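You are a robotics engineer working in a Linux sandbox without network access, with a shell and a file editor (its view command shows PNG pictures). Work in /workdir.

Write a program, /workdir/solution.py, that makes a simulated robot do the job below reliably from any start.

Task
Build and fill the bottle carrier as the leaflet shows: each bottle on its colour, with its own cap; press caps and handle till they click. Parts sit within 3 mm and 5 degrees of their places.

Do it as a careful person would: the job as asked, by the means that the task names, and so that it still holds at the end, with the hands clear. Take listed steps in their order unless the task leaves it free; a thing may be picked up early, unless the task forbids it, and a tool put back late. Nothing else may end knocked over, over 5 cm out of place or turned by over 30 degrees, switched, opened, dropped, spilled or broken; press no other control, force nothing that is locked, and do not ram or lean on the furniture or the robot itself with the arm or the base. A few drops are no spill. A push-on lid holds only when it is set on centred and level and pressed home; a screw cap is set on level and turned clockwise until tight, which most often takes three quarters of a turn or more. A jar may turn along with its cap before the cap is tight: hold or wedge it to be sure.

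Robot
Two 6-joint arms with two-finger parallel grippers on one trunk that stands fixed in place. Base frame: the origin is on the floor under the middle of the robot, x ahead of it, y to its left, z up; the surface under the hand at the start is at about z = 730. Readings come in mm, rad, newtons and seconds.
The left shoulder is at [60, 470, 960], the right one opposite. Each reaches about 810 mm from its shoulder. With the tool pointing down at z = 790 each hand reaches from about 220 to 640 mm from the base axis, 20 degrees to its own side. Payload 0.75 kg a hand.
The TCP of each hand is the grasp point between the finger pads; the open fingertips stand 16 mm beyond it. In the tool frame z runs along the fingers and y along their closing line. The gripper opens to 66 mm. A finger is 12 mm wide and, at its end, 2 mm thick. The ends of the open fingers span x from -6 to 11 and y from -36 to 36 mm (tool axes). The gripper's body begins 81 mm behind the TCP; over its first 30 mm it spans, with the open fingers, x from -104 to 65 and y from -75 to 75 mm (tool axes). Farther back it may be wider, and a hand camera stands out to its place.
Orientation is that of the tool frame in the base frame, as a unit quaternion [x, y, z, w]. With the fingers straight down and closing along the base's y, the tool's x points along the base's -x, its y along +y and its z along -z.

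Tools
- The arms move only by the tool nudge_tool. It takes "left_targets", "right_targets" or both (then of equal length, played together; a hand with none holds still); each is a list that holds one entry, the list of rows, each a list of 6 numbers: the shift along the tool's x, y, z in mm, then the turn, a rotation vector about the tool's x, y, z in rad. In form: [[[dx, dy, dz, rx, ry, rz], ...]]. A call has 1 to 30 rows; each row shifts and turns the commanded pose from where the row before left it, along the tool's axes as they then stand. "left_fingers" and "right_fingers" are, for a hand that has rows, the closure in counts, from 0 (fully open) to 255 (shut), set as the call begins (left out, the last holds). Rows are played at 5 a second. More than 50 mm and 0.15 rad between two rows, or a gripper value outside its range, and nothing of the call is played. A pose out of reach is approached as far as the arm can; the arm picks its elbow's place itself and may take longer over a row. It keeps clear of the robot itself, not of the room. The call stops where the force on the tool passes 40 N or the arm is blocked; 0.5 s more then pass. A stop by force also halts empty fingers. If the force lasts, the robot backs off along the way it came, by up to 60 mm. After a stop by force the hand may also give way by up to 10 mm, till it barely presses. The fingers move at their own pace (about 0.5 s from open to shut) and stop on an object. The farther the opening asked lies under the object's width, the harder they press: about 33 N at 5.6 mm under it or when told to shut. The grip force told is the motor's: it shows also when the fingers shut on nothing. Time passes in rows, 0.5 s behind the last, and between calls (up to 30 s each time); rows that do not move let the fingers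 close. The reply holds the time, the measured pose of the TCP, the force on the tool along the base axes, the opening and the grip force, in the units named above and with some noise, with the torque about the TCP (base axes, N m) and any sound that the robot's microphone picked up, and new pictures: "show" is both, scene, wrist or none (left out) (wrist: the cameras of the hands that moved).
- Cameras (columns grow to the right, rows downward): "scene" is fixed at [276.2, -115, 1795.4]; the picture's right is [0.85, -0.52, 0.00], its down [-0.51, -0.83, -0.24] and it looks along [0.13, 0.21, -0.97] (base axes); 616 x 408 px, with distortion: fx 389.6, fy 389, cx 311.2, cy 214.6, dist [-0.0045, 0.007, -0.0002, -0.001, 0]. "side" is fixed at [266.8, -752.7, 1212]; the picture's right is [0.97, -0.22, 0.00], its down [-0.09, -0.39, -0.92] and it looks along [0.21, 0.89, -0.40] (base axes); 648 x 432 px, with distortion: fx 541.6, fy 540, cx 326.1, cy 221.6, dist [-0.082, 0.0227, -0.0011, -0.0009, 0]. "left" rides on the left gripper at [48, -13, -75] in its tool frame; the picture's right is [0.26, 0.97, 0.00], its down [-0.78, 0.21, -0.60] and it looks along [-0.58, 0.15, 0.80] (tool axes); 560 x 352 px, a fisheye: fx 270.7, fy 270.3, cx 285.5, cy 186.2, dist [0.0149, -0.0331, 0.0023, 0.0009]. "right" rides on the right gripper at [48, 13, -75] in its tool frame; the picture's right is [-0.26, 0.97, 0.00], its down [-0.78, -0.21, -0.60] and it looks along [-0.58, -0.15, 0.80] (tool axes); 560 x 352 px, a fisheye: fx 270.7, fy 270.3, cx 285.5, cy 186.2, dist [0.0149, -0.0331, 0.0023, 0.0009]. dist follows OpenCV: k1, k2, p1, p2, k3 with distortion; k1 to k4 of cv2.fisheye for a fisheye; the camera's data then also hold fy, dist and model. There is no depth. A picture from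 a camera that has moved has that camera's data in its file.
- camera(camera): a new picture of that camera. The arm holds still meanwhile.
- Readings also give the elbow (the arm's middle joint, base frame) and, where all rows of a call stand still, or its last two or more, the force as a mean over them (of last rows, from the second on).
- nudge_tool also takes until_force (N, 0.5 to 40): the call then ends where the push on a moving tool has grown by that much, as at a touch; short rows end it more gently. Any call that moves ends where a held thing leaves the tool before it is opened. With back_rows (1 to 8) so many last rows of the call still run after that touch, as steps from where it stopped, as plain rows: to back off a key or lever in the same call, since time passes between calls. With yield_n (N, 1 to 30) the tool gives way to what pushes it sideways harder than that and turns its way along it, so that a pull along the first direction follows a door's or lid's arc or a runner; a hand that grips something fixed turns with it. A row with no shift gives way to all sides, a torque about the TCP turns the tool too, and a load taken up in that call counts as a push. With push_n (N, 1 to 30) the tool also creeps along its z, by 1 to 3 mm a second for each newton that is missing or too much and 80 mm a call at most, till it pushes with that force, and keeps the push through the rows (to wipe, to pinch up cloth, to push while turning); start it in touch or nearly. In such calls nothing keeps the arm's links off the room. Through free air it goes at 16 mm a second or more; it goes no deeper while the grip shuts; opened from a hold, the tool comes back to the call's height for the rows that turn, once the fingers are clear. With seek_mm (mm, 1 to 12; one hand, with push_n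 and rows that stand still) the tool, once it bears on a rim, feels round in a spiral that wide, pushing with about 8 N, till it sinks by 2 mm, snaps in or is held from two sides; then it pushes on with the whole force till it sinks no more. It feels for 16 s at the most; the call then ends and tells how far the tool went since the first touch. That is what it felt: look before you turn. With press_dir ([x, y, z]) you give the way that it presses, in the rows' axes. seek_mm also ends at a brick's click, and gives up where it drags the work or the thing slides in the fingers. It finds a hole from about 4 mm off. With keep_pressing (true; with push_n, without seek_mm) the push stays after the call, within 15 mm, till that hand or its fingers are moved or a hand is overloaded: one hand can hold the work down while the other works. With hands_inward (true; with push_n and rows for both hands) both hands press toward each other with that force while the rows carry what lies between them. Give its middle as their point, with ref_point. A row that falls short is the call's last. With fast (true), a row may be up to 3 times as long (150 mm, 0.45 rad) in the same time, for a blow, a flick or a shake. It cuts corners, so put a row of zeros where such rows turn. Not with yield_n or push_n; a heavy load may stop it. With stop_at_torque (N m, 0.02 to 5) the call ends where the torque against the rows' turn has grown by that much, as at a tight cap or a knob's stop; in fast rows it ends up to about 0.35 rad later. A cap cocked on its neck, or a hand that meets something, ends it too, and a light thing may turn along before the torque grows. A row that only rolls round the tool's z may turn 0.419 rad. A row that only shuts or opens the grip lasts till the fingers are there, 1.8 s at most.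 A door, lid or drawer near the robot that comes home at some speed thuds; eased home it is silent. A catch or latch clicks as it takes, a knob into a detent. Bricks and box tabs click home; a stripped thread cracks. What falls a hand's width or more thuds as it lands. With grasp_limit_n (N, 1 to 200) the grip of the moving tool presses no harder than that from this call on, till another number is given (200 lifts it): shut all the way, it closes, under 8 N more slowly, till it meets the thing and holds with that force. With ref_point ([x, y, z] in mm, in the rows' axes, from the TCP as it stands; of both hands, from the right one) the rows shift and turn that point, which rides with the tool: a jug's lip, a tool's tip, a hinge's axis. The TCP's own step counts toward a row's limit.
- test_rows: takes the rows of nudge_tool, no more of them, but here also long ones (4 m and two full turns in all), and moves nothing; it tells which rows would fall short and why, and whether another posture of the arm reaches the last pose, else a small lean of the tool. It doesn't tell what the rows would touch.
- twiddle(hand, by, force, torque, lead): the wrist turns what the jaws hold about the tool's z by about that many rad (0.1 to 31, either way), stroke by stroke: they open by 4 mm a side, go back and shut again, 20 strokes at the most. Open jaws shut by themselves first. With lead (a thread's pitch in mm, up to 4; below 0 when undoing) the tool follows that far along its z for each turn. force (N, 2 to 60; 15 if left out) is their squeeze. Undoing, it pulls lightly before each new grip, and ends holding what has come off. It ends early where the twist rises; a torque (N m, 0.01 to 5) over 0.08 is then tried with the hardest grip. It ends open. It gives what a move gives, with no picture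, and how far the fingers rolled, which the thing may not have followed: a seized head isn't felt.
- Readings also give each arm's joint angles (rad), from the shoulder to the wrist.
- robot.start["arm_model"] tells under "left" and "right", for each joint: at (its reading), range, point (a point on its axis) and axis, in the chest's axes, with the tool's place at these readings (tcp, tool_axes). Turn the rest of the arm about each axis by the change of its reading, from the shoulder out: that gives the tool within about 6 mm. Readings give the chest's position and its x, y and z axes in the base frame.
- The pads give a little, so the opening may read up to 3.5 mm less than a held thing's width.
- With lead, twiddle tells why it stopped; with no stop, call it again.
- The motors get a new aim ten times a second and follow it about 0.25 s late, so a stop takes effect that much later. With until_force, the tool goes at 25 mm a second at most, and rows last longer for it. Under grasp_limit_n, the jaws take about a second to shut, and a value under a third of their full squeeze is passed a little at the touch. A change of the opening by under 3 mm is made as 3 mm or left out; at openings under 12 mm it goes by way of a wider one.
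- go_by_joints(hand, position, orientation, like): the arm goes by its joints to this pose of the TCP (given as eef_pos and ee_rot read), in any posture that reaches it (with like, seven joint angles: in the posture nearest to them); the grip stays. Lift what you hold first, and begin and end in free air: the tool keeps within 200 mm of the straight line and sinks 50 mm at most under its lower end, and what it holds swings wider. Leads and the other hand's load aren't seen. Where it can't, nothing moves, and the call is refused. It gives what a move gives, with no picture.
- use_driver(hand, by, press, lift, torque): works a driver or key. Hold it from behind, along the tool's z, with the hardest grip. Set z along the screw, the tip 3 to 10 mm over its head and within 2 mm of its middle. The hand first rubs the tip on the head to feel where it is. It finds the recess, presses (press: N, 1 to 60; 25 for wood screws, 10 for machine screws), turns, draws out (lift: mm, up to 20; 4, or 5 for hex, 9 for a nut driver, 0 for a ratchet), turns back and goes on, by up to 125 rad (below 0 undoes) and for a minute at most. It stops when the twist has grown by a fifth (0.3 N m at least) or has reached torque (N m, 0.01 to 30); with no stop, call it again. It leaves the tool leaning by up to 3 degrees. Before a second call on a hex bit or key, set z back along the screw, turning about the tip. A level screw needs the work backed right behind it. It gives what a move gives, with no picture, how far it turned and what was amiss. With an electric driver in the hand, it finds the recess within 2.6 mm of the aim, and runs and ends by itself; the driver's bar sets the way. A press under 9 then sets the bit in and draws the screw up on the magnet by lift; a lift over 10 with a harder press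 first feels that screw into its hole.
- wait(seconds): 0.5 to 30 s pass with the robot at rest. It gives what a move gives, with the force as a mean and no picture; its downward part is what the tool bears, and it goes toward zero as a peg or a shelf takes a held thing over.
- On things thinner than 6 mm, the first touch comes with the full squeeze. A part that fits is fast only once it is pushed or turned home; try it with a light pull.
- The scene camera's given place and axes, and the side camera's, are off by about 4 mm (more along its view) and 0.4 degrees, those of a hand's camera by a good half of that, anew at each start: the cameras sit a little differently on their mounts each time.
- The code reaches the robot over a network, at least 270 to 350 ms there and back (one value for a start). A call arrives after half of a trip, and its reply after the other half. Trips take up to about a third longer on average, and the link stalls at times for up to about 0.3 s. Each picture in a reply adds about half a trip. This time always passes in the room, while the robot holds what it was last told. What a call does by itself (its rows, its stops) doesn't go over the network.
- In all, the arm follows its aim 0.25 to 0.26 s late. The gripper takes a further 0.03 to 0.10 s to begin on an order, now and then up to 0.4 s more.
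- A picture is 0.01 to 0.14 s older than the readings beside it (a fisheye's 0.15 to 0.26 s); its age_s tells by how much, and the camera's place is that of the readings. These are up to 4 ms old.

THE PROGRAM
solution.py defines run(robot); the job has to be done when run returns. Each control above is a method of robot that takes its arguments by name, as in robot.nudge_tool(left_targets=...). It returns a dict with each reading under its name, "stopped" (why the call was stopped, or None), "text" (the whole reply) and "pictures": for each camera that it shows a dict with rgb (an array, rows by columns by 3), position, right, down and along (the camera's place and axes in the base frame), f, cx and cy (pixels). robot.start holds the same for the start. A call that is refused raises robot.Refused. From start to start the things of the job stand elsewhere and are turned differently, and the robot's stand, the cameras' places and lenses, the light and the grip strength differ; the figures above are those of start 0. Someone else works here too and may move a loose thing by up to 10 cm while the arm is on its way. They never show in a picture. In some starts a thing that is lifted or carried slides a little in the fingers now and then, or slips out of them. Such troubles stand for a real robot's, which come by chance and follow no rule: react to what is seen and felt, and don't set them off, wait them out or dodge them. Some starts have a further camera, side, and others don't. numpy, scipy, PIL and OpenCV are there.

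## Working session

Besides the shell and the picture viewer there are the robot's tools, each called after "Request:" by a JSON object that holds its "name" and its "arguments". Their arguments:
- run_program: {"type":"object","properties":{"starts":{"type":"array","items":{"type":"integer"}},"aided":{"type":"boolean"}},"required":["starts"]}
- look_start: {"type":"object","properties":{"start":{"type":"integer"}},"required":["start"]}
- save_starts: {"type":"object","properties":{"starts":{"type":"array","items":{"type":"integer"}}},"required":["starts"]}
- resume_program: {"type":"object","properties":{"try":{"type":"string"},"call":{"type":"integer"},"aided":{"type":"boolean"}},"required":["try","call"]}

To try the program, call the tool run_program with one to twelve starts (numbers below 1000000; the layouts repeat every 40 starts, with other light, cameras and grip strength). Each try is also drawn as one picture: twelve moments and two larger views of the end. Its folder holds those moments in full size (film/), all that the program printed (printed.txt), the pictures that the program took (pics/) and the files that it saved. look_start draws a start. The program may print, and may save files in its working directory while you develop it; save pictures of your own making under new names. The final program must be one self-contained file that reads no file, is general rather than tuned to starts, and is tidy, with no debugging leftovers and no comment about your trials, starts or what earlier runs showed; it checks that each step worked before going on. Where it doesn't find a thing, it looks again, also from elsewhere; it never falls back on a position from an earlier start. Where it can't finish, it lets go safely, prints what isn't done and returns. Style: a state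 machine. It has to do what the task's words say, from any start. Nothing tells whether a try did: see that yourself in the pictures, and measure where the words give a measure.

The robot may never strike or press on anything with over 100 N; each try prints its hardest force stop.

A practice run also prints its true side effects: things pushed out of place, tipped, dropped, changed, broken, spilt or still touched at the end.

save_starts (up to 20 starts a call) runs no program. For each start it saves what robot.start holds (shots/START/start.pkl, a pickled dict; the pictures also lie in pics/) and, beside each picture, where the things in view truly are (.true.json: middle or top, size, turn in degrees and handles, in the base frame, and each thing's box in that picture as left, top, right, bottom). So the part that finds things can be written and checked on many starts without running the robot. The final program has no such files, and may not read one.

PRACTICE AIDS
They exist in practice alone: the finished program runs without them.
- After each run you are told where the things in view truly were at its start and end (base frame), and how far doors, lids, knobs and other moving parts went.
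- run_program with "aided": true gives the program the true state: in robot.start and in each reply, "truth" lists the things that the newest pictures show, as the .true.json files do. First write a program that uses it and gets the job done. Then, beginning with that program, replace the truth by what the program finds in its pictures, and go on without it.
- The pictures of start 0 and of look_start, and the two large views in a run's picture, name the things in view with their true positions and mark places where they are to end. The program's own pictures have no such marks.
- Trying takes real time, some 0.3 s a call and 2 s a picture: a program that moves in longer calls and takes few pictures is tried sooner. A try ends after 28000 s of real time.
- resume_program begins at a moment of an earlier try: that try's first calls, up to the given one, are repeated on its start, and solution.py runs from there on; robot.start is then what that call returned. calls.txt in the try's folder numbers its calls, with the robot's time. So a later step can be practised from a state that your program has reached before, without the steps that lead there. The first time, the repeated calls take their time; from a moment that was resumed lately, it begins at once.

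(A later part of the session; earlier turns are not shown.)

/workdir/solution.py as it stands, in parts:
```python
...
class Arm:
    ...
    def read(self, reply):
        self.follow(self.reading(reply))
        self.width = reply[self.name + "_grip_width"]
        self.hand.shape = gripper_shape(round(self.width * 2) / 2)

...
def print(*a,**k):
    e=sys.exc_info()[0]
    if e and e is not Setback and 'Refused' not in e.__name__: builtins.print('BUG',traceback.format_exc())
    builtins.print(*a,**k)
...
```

```bash
cd /workdir; cat src/g_scene.py src/h_plan.py
```

```text
# ---------------------------------------------------------------------------------------------------- the scene

STIR = spread(2.0, 0.0, 0.0, 1.0)  # how far a thing on the table may have shifted unnoticed


class Scene:
    """The arms and the things of the job, and the ways to find and follow them in pictures."""

    def __init__(self, robot, hear):
        self.belief = belief = Belief()
        self.left, self.right = self.arms = [Arm(robot, belief, name, hear) for name in ("left", "right")]
        self.left.fellow, self.right.fellow = self.right, self.left
        self.room = Body(belief, "room", room_shape(), local=np.eye(4))
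        self.carrier = carrier = Body(belief, "carrier", carrier_shape())
        self.kit = Body(belief, "blue tray", kit_shape())
        self.tray = Body(belief, "white tray", tray_shape((-128, 128), (-116.5, 116.5)))
        self.boards = [LongDivider(belief, carrier), *(ShortDivider(belief, carrier, x) for x in GROOVES),
                       Plate(belief, carrier)]
        self.bottles = [Bottle(belief, colour, carrier) for colour in COLOURS]
        self.caps = [Cap(belief, colour, bottle) for colour, bottle in zip(COLOURS, self.bottles)]
        self.handle = Handle(belief, carrier)
        self.parts = [*self.boards, *self.bottles, *self.caps, self.handle]

    def look(self, *arms, skip=()):
        """Takes pictures, and fits the nearest things in them to keep the arms calibrated."""
        views = [arm.view() for arm in arms]
        for view in views:
            eye = view.camera.pose()[:3, 3]
            near = [body for body in (self.carrier, *self.parts) if body.known and body not in skip
                    and body.parent not in self.bottles and self.belief.exposure(body, view) > 0.3]
            near.sort(key=lambda body: norm(apply(body.pose(), body.shape.skin) - eye, axis=1).min())
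            for body in near[:4]:
                self.belief.observe(body, [view], 0.7)
        return views

    def look_over(self, part, target, swing, distance):
        """Pictures of a place where the part may be, from both sides as far as the arms reach."""
        near, far = sorted(self.arms, key=lambda arm: norm(target - arm.shoulder))
        arms = [near] if near.peer(target, swing, 60, distance) else []
        if any(far.watch(target, heading(target - far.shoulder), 50, distance + extra) for extra in (40, 160)):
            arms.append(far)
        return self.look(*arms, skip=[part])

    def track(self, body, views, doubt, axes=None, scales=(1, 3, 8), enough=0.8):
        """Fits the body near its believed pose, allowing it more and more of a move. Returns how well it fits: 0 if
        it is not there, None if it is out of view. A faint fit counts only if more leeway does not shift it, and never
        for the carrier, which looks much the same when it is shifted by a cell."""
        before, merits, places, fits = self.belief.save(), [], [], []
        for number, scale in enumerate(scales):
            body.loosen(scale * doubt, axes)
            if (quality := self.belief.observe(body, views, 0)) is not None:
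                merits.append(0 if body is self.carrier and quality < 0.68 else quality - 0.06 * number)
                places.append(body.middle())
                fits.append(self.belief.save())
            self.belief.restore(before)
            if quality is None or merits[-1] > enough:
                break
        if not fits:
            return None
        steady = len(fits) > 1 and norm(places[0] - places[-1]) < 1
        if max(merits) < (0.4 if steady else 0.55):
            return 0
        self.belief.restore(fits[np.argmax(merits)])
        return max(merits)

    def missing(self, body, view):
        """Fits the body to the picture, and tells whether it is unknown or plainly not where it was."""
        if not body.known:
            return True
        shown = self.belief.exposure(body, view)
        return shown > 0.3 and not self.track(body, [view], STIR / 8, scales=(1, 12)) and shown > 0.55

    def floor_at(self, point):
        """The height of the tray's floor or the table under a point."""
        for tray in (self.kit, self.tray):
            if tray.known and tray.shape.distance(apply(inv(tray.pose()), [(*point[:2], TABLE + 2)]))[0] < 0:
                return TABLE + TRAY_FLOOR
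        return TABLE

    def stands_free(self, part):
        """Whether the part is on the floor that lies under it, outside the carrier and clear of other things."""
        foot, skip = part.pose()[:3, 3], (*part.load(), self.kit, self.tray, self.room)
        grounded = not self.tray.known or abs(foot[2] - self.floor_at(foot)) < 3
        outside = (abs(apply(inv(self.carrier.pose()), foot)[:2]) > (WALL_X, WALL_Y)).any()
        return grounded and outside and self.belief.clearance([(part.shape, np.eye(4))], [part.pose()], skip)[0] > -4

    def search(self, body, view, poses, least=0.75):
        """Looks all over a picture for a body that stands upright."""
        def fit(pose):
            round_part = isinstance(body, Round)
            if round_part and self.tray.known:
                pose = upright(pose, self.floor_at(pose[:3, 3]))
            self.belief.discover(body, view, pose, spread(60, 0.3, 0.05, 0 if round_part else 20))
            quality = self.belief.observe(body, [view], least) or 0
            shown = self.belief.exposure(body, view) > (0.55 if body is not self.carrier else 0.4)
            return quality if quality > least and shown and (not round_part or self.stands_free(body)) else 0

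        with body.ignored():
            poses = Clues(view, body).by_colour(poses)
        return self.belief.best_of(poses, fit)

    def search_carrier(self, view):
        return self.search(self.carrier, view, grid((220, 720), (-220, 300), 10, [TABLE], range(0, 360, 10)))

    def search_kit(self, view):
        """Looks for the blue tray. Its clips then tell where to look for the boards and the handle."""
        if self.search(self.kit, view, grid((380, 720), (-460, -40), 10, [TABLE], range(-130, -45, 5)), 0.8):
            for part, clip in zip((*self.boards, self.handle), KIT_CLIPS):
                part.reset(self.kit, shift(*clip, TRAY_FLOOR), spread(1, 0.3, 0.4 if part is self.handle else 1, 0.7))
            self.handle.loosen(np.radians([0, 0, 0, 2.7, 0, 0]), self.handle.pose())

    def search_tray(self, view):
        """Looks for the white tray round the bottles."""
        x, y, _ = np.transpose([bottle.pose()[:3, 3] for bottle in self.bottles])
        self.tray.reset(None, shift(np.sort(x)[-2] - 93, np.median(y), TABLE), spread(9, 0, 0, 3))
        if self.belief.exposure(self.tray, view) < 0.4 or (self.belief.observe(self.tray, [view], 0.75) or 0) < 0.75:
            self.tray.local = None

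    def take_stock(self, view):
        """Refines what is known with this picture and looks in it for what is not, or is not where it was."""
        if self.missing(self.carrier, view):
            self.search_carrier(view)
        if not self.kit.known:
            self.search_kit(view)
        for body in (*self.boards, self.handle, self.tray):
            self.missing(body, view)
        for bottle in sorted(self.bottles, key=lambda bottle: not bottle.known):
            if not bottle.done and self.missing(bottle, view):
                self.search(bottle, view, grid((220, 740), (60, 640), 6, [TABLE + TRAY_FLOOR]), 0.7)
        if not self.tray.known and all(bottle.known for bottle in self.bottles):
            self.search_tray(view)
        for cap in self.caps:
            if self.tray.known and not cap.done and self.missing(cap, view):
                self.search(cap, view, grid((200, 720), (0, 640), 4, [TABLE + 3]))

    def rummage(self, part, views, place, reach):
        """Looks for a part that may lie in any way within reach of a place."""
        def fit(pose):
            self.belief.discover(part, views[0], pose, spread(8, 8, 5, 5))
            self.belief.observe(part, views)
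            part.loosen(part.shake, shift(*part.middle()))
            quality = self.belief.observe(part, views) or 0
            return (quality - 0.65) * search.evidence() ** 0.5 if quality > 0.7 else 0

        with part.ignored():
            search = Rummage(views, part)
            poses = search.likeliest(place, reach)
        found = self.belief.best_of(poses, fit)
        part.fallen |= found
        return found

    def examine(self, part):
        """Whether a part that was found from afar also shows from near by: first afresh, then from other sides."""
        target, found = part.middle(), False
        for swing in (0, 55, -55):
            if not (views := self.look_over(part, target, swing, 160 + part.shape.bounds()[1])):
                continue
            if not found:
                found = self.rummage(part, views, target, 40)
            elif (self.track(part, views, part.shake) or 0) > 0.7:
                return True
        part.local = None
        return False

    def find_carrier(self, first):
        """Finds the carrier again after it has moved, with this arm's camera or else with the other's."""
        for arm in (first, first.fellow):
            if arm.peer(self.carrier.pose()[:3, 3], 0, 62, 260):
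                view = arm.view()
                if self.track(self.carrier, [view], STIR) or self.search_carrier(view):
                    return
        raise Setback("the carrier is not to be found")

    def circle_carrier(self, arm, distance):
        """Lets the arm see the carrier in several postures, which settles the offsets of its joints."""
        target = self.carrier.pose()[:3, 3] + [0, 0, 20]
        for swing, elevation in ((0, 50), (55, 65), (-55, 65)):
            if arm.peer(target, swing, elevation, distance):
                view = arm.view()
                arm.linkage.doubt_more()
                self.belief.observe(arm.hand, [view])
                if self.track(self.carrier, [view], STIR / 4, scales=(1, 10, 30)) == 0:
                    self.search_carrier(view)

    def close_in(self, arm, body, hold, doubt):
        """Brings the open fingers round the body, looking on the way. False if it is not as it was believed to be."""
        aloft = body.parent is arm.fellow.hand
        for distance in (75, 22):
            grasp = body.pose() @ hold
            stop = short_of(grasp, distance, aloft)
            if distance == 75:
                arm.travel(arm.raised(stop, 0))
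            else:
                arm.move(stop)
            views = self.look(arm, skip=[body])
            if not self.track(body, views, doubt) or gap(body.pose() @ hold, grasp)[0] > 15:
                return False
            if distance == 75 and body in self.caps and body.fallen and body.mistaken(*views):
                return False
        if aloft:
            arm.meet(body.pose() @ hold)
        else:
            arm.settle(body.pose() @ hold, 1.2)
        return True

    def landed(self, part, views, least):
        """Whether the part shows at least so well in one of the poses in which it may have landed on its home. In
        its seat it has to show very well, since an empty seat has much the same edges."""
        def fit(pose):
            part.reset(part.home, pose, part.shake)
            quality = self.belief.observe(part, views) or 0
            shown = any(self.belief.exposure(part, view) > 0.2 for view in views)
            return quality if shown and quality > max(least, 0.82 if part.entered() else 0.7) else 0

        return self.belief.best_of(part.landings(), fit)

    def review(self, part):
        """Looks with both cameras how the part and what bears it stand now."""
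        views = self.look(*self.arms, skip=[part, part.home, self.carrier])
        self.track(self.carrier, views, STIR / 2)
        if part.home is not self.carrier:
            self.track(part.home, views, spread(0.5), scales=(1, 3))
        if not part.clicked:
            nearby = self.track(part, views, part.shake / 10, scales=(1, 10, 30, 80), enough=0.6) or 0
            if not (self.landed(part, views, nearby + 0.1) or nearby):
                raise Setback(f"the {part.name} is not where it was left")


# ---------------------------------------------------------------------------------------------------- planning

WORK_PLACE = np.array([305.0, 24.0])  # the patch of the table that both arms reach with ease


class Planner(Scene):
    """Chooses ways, holds and posts for the cameras that keep clear of all that is in the scene."""

    def table_map(self, corner, step):
        """For each cell of a map of the table, the distance to the nearest thing other than the carrier."""
        cells = corner + np.stack(np.meshgrid(np.arange(0, 800, step), np.arange(0, 900, step)), -1)
        points = np.c_[cells.reshape(-1, 2), np.full(cells.size // 2, TABLE + 10)]
        skip = self.carrier, *self.left.limbs, *self.right.limbs
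        free = (self.belief.distance(points, skip) >= 3).reshape(cells.shape[:2]).astype(np.uint8)
        return step * (cv2.distanceTransform(free, cv2.DIST_L2, 5) - cv2.distanceTransform(1 - free, cv2.DIST_L2, 5))

    def plan_slide(self):
        """Poses along which the carrier slides, clear of the other things, to where both arms reach it."""
        corner, step = np.array([100.0, -400.0]), 4.0
        room = self.table_map(corner, step)
        outline = np.array([complex(x, y) for x, y, _ in field((-102, 102), (-72, 72), 0, (9, 7))]
                           + [120, -120, -28 - 81j, 28 - 81j])
        pose = self.carrier.pose()
        start = np.array([*pose[:2, 3], heading(pose[:3, 0])])
        blend = np.array([np.interp(np.linspace(0, 3, 37), range(4), knot) for knot in np.eye(4)]).T
        best = np.inf, None
        for goal_yaw in start[2] + wrap(np.array([-90, 90]) - start[2]):
            mean = np.linspace(start, [*WORK_PLACE, goal_yaw], 4)
            width = np.array([(0, 0, 0), (50, 50, 30), (50, 50, 30), (12, 25, 2)], float)
            for _ in range(14):
                draws = mean + width * self.belief.random.standard_normal((400, 4, 3))
                paths = blend @ draws
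                feet = paths[..., :1] + 1j * paths[..., 1:2] + np.exp(1j * np.radians(paths[..., 2:])) * outline
                gaps = sample(room, (np.stack([feet.real, feet.imag], -1).reshape(400, -1, 2) - corner) / step)
                crowding = np.maximum(0, 24 - gaps.reshape(feet.shape).min(2)) ** 2
                cost = (norm(np.diff(draws, axis=1) * [1, 1, 1.5], axis=2).sum(1) + 4 * crowding.mean(1)
                        + crowding.max(1) + 2 * crowding[:, -1] + 10 * np.maximum(0, 216 - feet[:, -1, -1].real) ** 2
                        + (((draws[:, -1] - [*WORK_PLACE, goal_yaw]) / [1.5, 2.5, 0.3]) ** 2).sum(1))
                elite = draws[np.argsort(cost)[:25]]
                mean, width = elite.mean(0), 0.7 * elite.std(0) + 0.4 * width
                if cost.min() < best[0]:
                    best = cost.min(), paths[cost.argmin()]
        return [shift(x, y, TABLE) @ turn("z", yaw) for x, y, yaw in best[1]]

    def plan_pull(self, path):
        """The arm and the hold on a wall that take the carrier farthest along a path, and that part of the path."""
        spots = [(x, y * (WALL_Y + WALL / 2), 0) for x in (-64, 64) for y in (-1, 1)]
        spots += [(x * (WALL_X + WALL / 2), y, 90) for x in (-1, 1) for y in (-36, 36)]
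        options = []
        for arm, (x, y, yaw), flip, tilt in product(self.arms, spots, (0, 180), (0, 15, 28, 40, 50)):
            hold = fingertips((x, y, WALL_TOP - 20), yaw + flip, tilt)
            if np.isfinite(arm.strain(path[0] @ hold) + arm.strain(shift(z=50) @ path[0] @ hold)):
                strains, rolls = [], [arm.joints(path[0] @ hold)[5]]
                for pose in path:
                    rolls.append(arm.joints(pose @ hold)[5])
                    if not np.isfinite(strain := arm.strain(pose @ hold)) or abs(rolls[-1] - rolls[-2]) > 1:
                        break
                    strains.append(strain)
                options.append((len(strains) - tilt / 25 - max(strains), len(strains), arm, hold))
        best = 0, None, None, []
        for merit, count, arm, hold in sorted(options, key=lambda option: -option[0]):
            if merit > best[0]:
                rooms = arm.room([pose @ hold for pose in path[:count]], 40, (self.carrier, *arm.fellow.limbs))
                free = min(np.flatnonzero(rooms < 12), default=count)
                if merit - count + free > best[0]:
                    best = merit - count + free, arm, hold, path[:free]
        if len(best[3]) < 3:
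            raise Setback("no wall of the carrier is within reach")
        return best[1:]

    def rate(self, arm, part, base, hold, lift, width, opening, leans=(0,)):
        """For the part at a pose and a hand that closes on it in a hold: the merit, the room and the best of the
        turns that look alike. The arm also has to reach it when it is lifted and leans."""
        poses = [base @ turn("z", angle) @ hold for angle in part.turns]
        swings = [inv(hold) @ turn("y", lean) @ hold for lean in leans]
        strains = np.array([max(map(arm.strain, (pose, *shift(z=lift) @ pose @ swings))) for pose in poses])
        rooms = np.full(len(poses), -np.inf)
        within = np.flatnonzero(np.isfinite(strains))
        if len(within):
            skip = *part.load(), *arm.fellow.limbs
            rooms[within] = arm.room([poses[i] for i in within], opening, skip, opening - width)
        merits = np.minimum(rooms, 0.2 * np.minimum(rooms, 8) + 2.4) - 5 * (rooms < 0) - 1.5 * strains
        choice = np.argmax(merits)
        return merits[choice], rooms[choice], turn("z", part.turns[choice])

    def rate_seat(self, arm, part, hold):
        seat = part.home.pose() @ part.seat
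        return self.rate(arm, part, seat, hold, part.entry, part.girth, part.girth + 12, part.leans)

    def plan_grasp(self, part):
        """Chooses the arm, the hold and the turn at the seat that leave the hand room and strain the arm least.
        Returns that room."""
        found = -np.inf, -np.inf
        part.width, part.passing = part.girth, False
        for arm, (cost, hold) in product(self.arms, part.holds):
            here, room, spin = self.rate(arm, part, part.pose(), hold, part.lift, part.girth, part.opening())
            if here - cost > found[0]:
                there, space, respin = self.rate_seat(arm, part, hold)
                if min(here, there) - cost > found[0]:
                    found = min(here, there) - cost, min(room, space)
                    part.arm, part.hold, part.goal = arm, spin @ hold, part.seat @ respin @ inv(spin)
        return found[1]

    def plan_pick(self, part):
        """Chooses the arm and the hold for a part that lies so that it has to change hands. Returns the room."""
        found = -np.inf, -np.inf
        for arm, (hold, width) in product(self.arms, part.picks):
            opening = min(Arm.OPEN, width + part.play)
            merit, room, spin = self.rate(arm, part, part.pose(), hold, part.lift, width, opening)
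            grasp = part.pose() @ spin @ hold
            merit += slant(grasp) / 40 - 4 * (width < part.girth)
            if room >= 0 and merit > found[0]:
                way = [short_of(grasp, distance) for distance in (20, 40, 60, 75)]
                if arm.room(way, opening, (*part.load(), *arm.fellow.limbs)).min() >= 0:
                    found = merit, room
                    part.arm, part.hold, part.width, part.passing = arm, spin @ hold, width, True
        return found[1]

    def plan_takeover(self, part):
        """The holds, each with its goal, in which the other hand has most room to take the part and to put it in."""
        giver, taker = part.arm, part.arm.fellow
        hand = [(gripper_shape(part.girth + part.play, part.play), np.eye(4))]
        others = [body for body in self.belief.solids() if body is not giver.hand]
        options = []
        for cost, hold in part.holds:
            there, space, respin = self.rate_seat(taker, part, hold)
            for spin in (turn("z", angle) for angle in part.turns if space > 0):
                way = [part.pose() @ spin @ hold @ shift(z=-back) for back in (0, 25, 50, 75)]
                if (room := self.belief.clearance(hand, way, others).min()) > 2:
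                    options.append((min(room, 10) / 2 + there - cost, spin @ hold, part.seat @ respin @ inv(spin)))
        return sorted(options, key=lambda option: -option[0])[:16]

    def offer(self, part):
        """Holds the part out where the other arm reaches it with ease. Returns that arm's hold and goal."""
        giver, taker = part.arm, part.arm.fellow
        takeovers, options = self.plan_takeover(part), []
        draws = self.belief.random.uniform((360, -90, 930, -20, 0, -180), (520, 90, 1200, 140, 105, 180), (1200, 6))
        for *point, yaw, tilt, roll in draws:
            pose = pointing(point, -giver.side * yaw, tilt) @ turn("z", roll)
            if (strain := giver.strain(pose)) < 1.5:
                for merit, hold, goal in takeovers:
                    grasp = pose @ part.local @ hold
                    if (other := taker.strain(grasp)) < 1.5:
                        other = max(other, taker.strain(grasp @ shift(z=-75)))
                        options.append((merit - 2 * (strain + other), pose, hold, goal))
        for merit, pose, hold, goal in sorted(options, key=lambda option: -option[0])[:30]:
            with giver.imagine(pose):
                way = [part.pose() @ hold @ shift(z=-back) for back in (0, 75)]
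                free = np.isfinite(merit) and taker.room(way, Arm.OPEN, (*part.load(), giver.hand)).min() > 30
            if free and giver.go(pose):
                return hold, goal
        raise Setback(f"the {part.name} cannot change hands")

    def take_post(self, part):
        """Sends the other arm to watch the part's seat from the side, clear of the arm that works there. After a
        mishap it watches from somewhere else."""
        worker, watcher = part.arm, part.arm.fellow
        stops = [part.tool_at(pose) for pose in (*part.looks(), np.eye(4))]
        target = apply(part.place() @ part.looks()[-1], part.focus())
        posts = [watcher.facing(target, *way) for way in product(range(-180, 180, 20), (22, 36, 50), (190, 250, 310))]
        posts = [watcher.pose()] + [post for post in posts if watcher.strain(post) < 1.5]
        rooms = watcher.room(posts, Arm.OPEN)
        for stop in (shift(z=70) @ stops[0], *stops):
            with worker.imagine(stop):
                rooms = np.minimum(rooms, watcher.room(posts, Arm.OPEN))
        merits = np.full(len(posts), -np.inf)
        with worker.imagine(stops[-2]):
            for i in np.flatnonzero(rooms > 30):
                with watcher.imagine(posts[i]):
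                    sights = [target - arm.camera.pose()[:3, 3] for arm in self.arms]
                    merits[i] = (2 * self.belief.exposure(part, watcher.eye) + norm(np.cross(*unit(np.array(sights))))
                                 + self.belief.exposure(part.home, watcher.eye) + 0.4 * (i == 0)
                                 - norm(target - watcher.camera.pose()[:3, 3]) / 250 - watcher.strain(posts[i]) / 4)
        if part.mishaps:
            merits -= [gap(post, posts[0])[0] < 80 for post in posts]
        if any(i == 0 or watcher.go(posts[i]) for i in np.argsort(-merits)[:6] if np.isfinite(merits[i])):
            watcher.fingers(Arm.OPEN)
        elif not watcher.park() and rooms[0] < 10:
            raise Setback(f"the {watcher.name} arm cannot get out of the way")

    def plan_press(self, part):
        """The pose of the hand with its fingertips on the middle of the part's top."""
        def cost(pose):
            return arm.strain(pose) + (180 - slant(pose)) / 10 + gap(pose, arm.pose())[1] / 200

        arm, top = part.arm, apply(part.pose(), (0, 0, part.top))
        yaws = range(-180, 180, 15) if isinstance(part, Round) else heading(part.pose()[:3, 1]) + np.array([0, 180])
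        return min((fingertips(top, yaw, tilt) for tilt in (0, 6, 12, 18) for yaw in yaws), key=cost)

    def plan_rest(self, part):
        """The pose of the hand that sets the part on a free spot of the table, lying as it did before."""
        arm, height = part.arm, TABLE - apply(part.lay, part.shape.skin)[:, 2].min()
        spots = grid((260, 600), (-440, 450), 40, [height], range(0, 360, 30)) @ part.lay @ inv(part.local)
        spots = [spot for spot in spots if arm.strain(spot) < 1]
        if not spots:
            raise Setback(f"there is no place to put the {part.name} down")
        rooms = arm.room(shift(z=40) @ spots, None, arm.fellow.limbs)
        return spots[np.argmax(np.minimum(rooms, 40) - [arm.strain(spot) for spot in spots])]
```

```bash
cd /workdir; cat dev/bstat.py; python3 dev/bstat.py 044 /tmp/t044.txt; df -h /workdir | tail -1
```

```text
import re,sys,numpy as np
np.set_printoptions(suppress=True,precision=1,linewidth=200)
C='red orange yellow green blue purple'.split(); D=np.array([(64.*(i%3-1),33. if i<3 else -33.) for i in range(6)])
num=lambda s:np.array([float(x) for x in re.findall(r'-?\d+\.?\d*',s)])
T={int(l.split()[0]):num(l)[1:] for l in open(sys.argv[2]) if l.strip()}
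ALL=[]
for s,v in T.items():
    t=open(f'runs/{sys.argv[1]}_start{s}/out.txt').read()
    c=num(re.search(r'END carrier (.*)',t)[1]); a=np.radians(c[3]); R=np.array([[np.cos(a),-np.sin(a)],[np.sin(a),np.cos(a)]])
    B=np.array([(num(re.search(f'END {k} bottle (.*)',t)[1])[:2]-c[:2])@R for k in C])-D
    a=np.radians(np.clip(c[3],v[2]-.5,v[2]+.5)); R=np.array([[np.cos(a),-np.sin(a)],[np.sin(a),np.cos(a)]])
    E=(v[3:].reshape(6,2)-v[:2])@R-[0,4.5]-D
    print('start',s,'yaw',c[3],v[2])
    for i,k in enumerate(C):
        pl=[num(x)[:2] for x in re.findall(f'CHECK {k} bottle \w+ \w+ (\[.*?\])',t)]
        cp=[num(x)[:2] for x in re.findall(f'CHECK {k} cap \w+ \w+ \[.*?\] (\[.*?\])',t)]
        ALL.append((*pl[-1],*cp[0],*cp[-1],*B[i],*E[i]))
        if max(np.hypot(*B[i]),np.hypot(*E[i]))>1.8: print('  ',k,'placed',*pl,'capped',*cp,'end',B[i],'true',E[i],np.hypot(*E[i]).round(1))
A=np.array(ALL); np.set_printoptions(precision=2)
print('rms placed, cap on, pressed, end, true',np.sqrt((A**2).mean(0)),'\nmean',A.mean(0)); print('true-end',(A[:,8:]-A[:,6:8]).mean(0),(A[:,8:]-A[:,6:8]).std(0))
start 88 yaw -85.2 -85.0
   purple placed [ 1.  -0.6] [ 0.3 -1.1] capped [ 1.7 -0.3] [ 2.3 -0.1] end [-0.  -0.8] true [-0.3 -1.9] 2.0
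start 89 yaw -90.8 -90.0
   red placed [-0.2 -0.8] capped [-1.1 -1.4] [-0.8 -1.4] end [-0.3 -1.7] true [-1.3 -2.1] 2.4
   green placed [ 0.4 -1.7] [ 0.9 -0.8] capped [ 1.5 -1.2] [ 1.5 -0.9] end [ 2.  -1.5] true [ 1.3 -2. ] 2.4
start 90 yaw -85.3 -85.0
start 91 yaw -88.0 -88.0
start 92 yaw 82.8 82.0
   orange placed [-1.3 -0.3] capped [-1.2 -1. ] [-1.1 -1.3] end [-1.4 -1.1] true [-0.7 -1.3] 1.5
start 93 yaw -88.2 -89.0
   red placed [-0.2  0.5] capped [0.8 0.2] [1.4 0.5] end [1.6 0.6] true [2.  1.1] 2.3
   orange placed [ 0.3 -0.5] capped [ 0.5 -1.3] [ 0.6 -1.1] end [ 0.8 -1.7] true [ 0.9 -1.5] 1.8
   yellow placed [1.1 0.3] capped [1. 0.] [1.8 0.6] end [1.9 0.4] true [ 3.  -0.2] 3.0
   blue placed [ 0.3 -1.2] capped [ 0.8 -1.3] [ 1.2 -1. ] end [ 1.2 -1.6] true [ 1.2 -1.5] 2.0
start 94 yaw -88.2 -88.0
start 95 yaw 95.4 95.0
start 96 yaw 87.6 88.0
   red placed [-0.8  0.1] [-1.5 -0.2] capped [-0.6  0.1] [-2.4 -1.1] end [-1.  -0.4] true [-1.6 -1.2] 2.0
   yellow placed [-0.7  0.2] [-0.4 -1. ] capped [-2.2  0.2] [-2.4  0.3] end [-1.1 -1.1] true [-0.4 -1.8] 1.9
   green placed [-1.8 -1.5] [-0.5 -1.5] capped [-0.1 -1.3] [-0.9 -1.7] end [-0.6 -1.5] true [-0.8 -2.2] 2.4
   blue placed [-0.7  0.6] capped [-1. -0.] [-1.3 -0.4] end [-1.4 -0.3] true [-1.8 -0.6] 1.9
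start 97 yaw 94.5 94.0
   green placed [-0.7 -1.4] [0.7 1.7] capped [-0.8 -2.2] [-1.7 -2.7] end [0.9 1.9] true [0.7 1.4] 1.5
start 98 yaw -87.8 -88.0
start 99 yaw -90.2 -90.0
   blue placed [-0.7 -0.3] capped [-1.2 -0.3] [-1.4 -0.1] end [-0.9 -0.8] true [-1.9 -1.5] 2.4
rms placed, cap on, pressed, end, true [0.59 0.62 0.81 0.82 0.96 0.87 0.83 0.8  0.86 1.  ] 
mean [-0.09 -0.03 -0.05 -0.13  0.03 -0.07  0.14 -0.21 -0.04 -0.5 ]
true-end [-0.18 -0.29] [0.52 0.43]
/dev/vda        252G   38G   44G  46% //workdir/dev/bstat.py:15: SyntaxWarning: invalid escape sequence '\w'
  pl=[num(x)[:2] for x in re.findall(f'CHECK {k} bottle \w+ \w+ (\[.*?\])',t)]
/workdir/dev/bstat.py:16: SyntaxWarning: invalid escape sequence '\w'
  cp=[num(x)[:2] for x in re.findall(f'CHECK {k} cap \w+ \w+ \[.*?\] (\[.*?\])',t)]
```

```bash
cd /workdir; cat src/*.py > solution.py; python3 -c "
import ast,sys
s=open('solution.py').read(); t=ast.parse(s)
print(len(s.splitlines()),'lines; longest',max(map(len,s.splitlines())))
import re
names={n.name for n in ast.walk(t) if isinstance(n,(ast.FunctionDef,ast.ClassDef))}
for n in sorted(names):
    if len(re.findall(r'\b'+n+r'\b',s))<2: print('unused?',n)
for n in t.body:
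    if isinstance(n,ast.Assign):
        for x in ast.walk(n.targets[0]):
            if isinstance(x,ast.Name) and len(re.findall(r'\b'+x.id+r'\b',s))<2: print('unused const',x.id)
"; grep -n 'open(\|truth\|pickle\|imwrite\|print(' solution.py; md5sum solution.py
```

```text
2501 lines; longest 120
2103:            print(f"{self.state}: {setback}")
2159:            print("draw: the carrier cannot be drawn in any farther")
2497:        print("Not done: " + ", ".join(missing) if missing else "The carrier is built and filled.")
810bfc3240349bd3515c0d7043a2ce8f  solution.py
```

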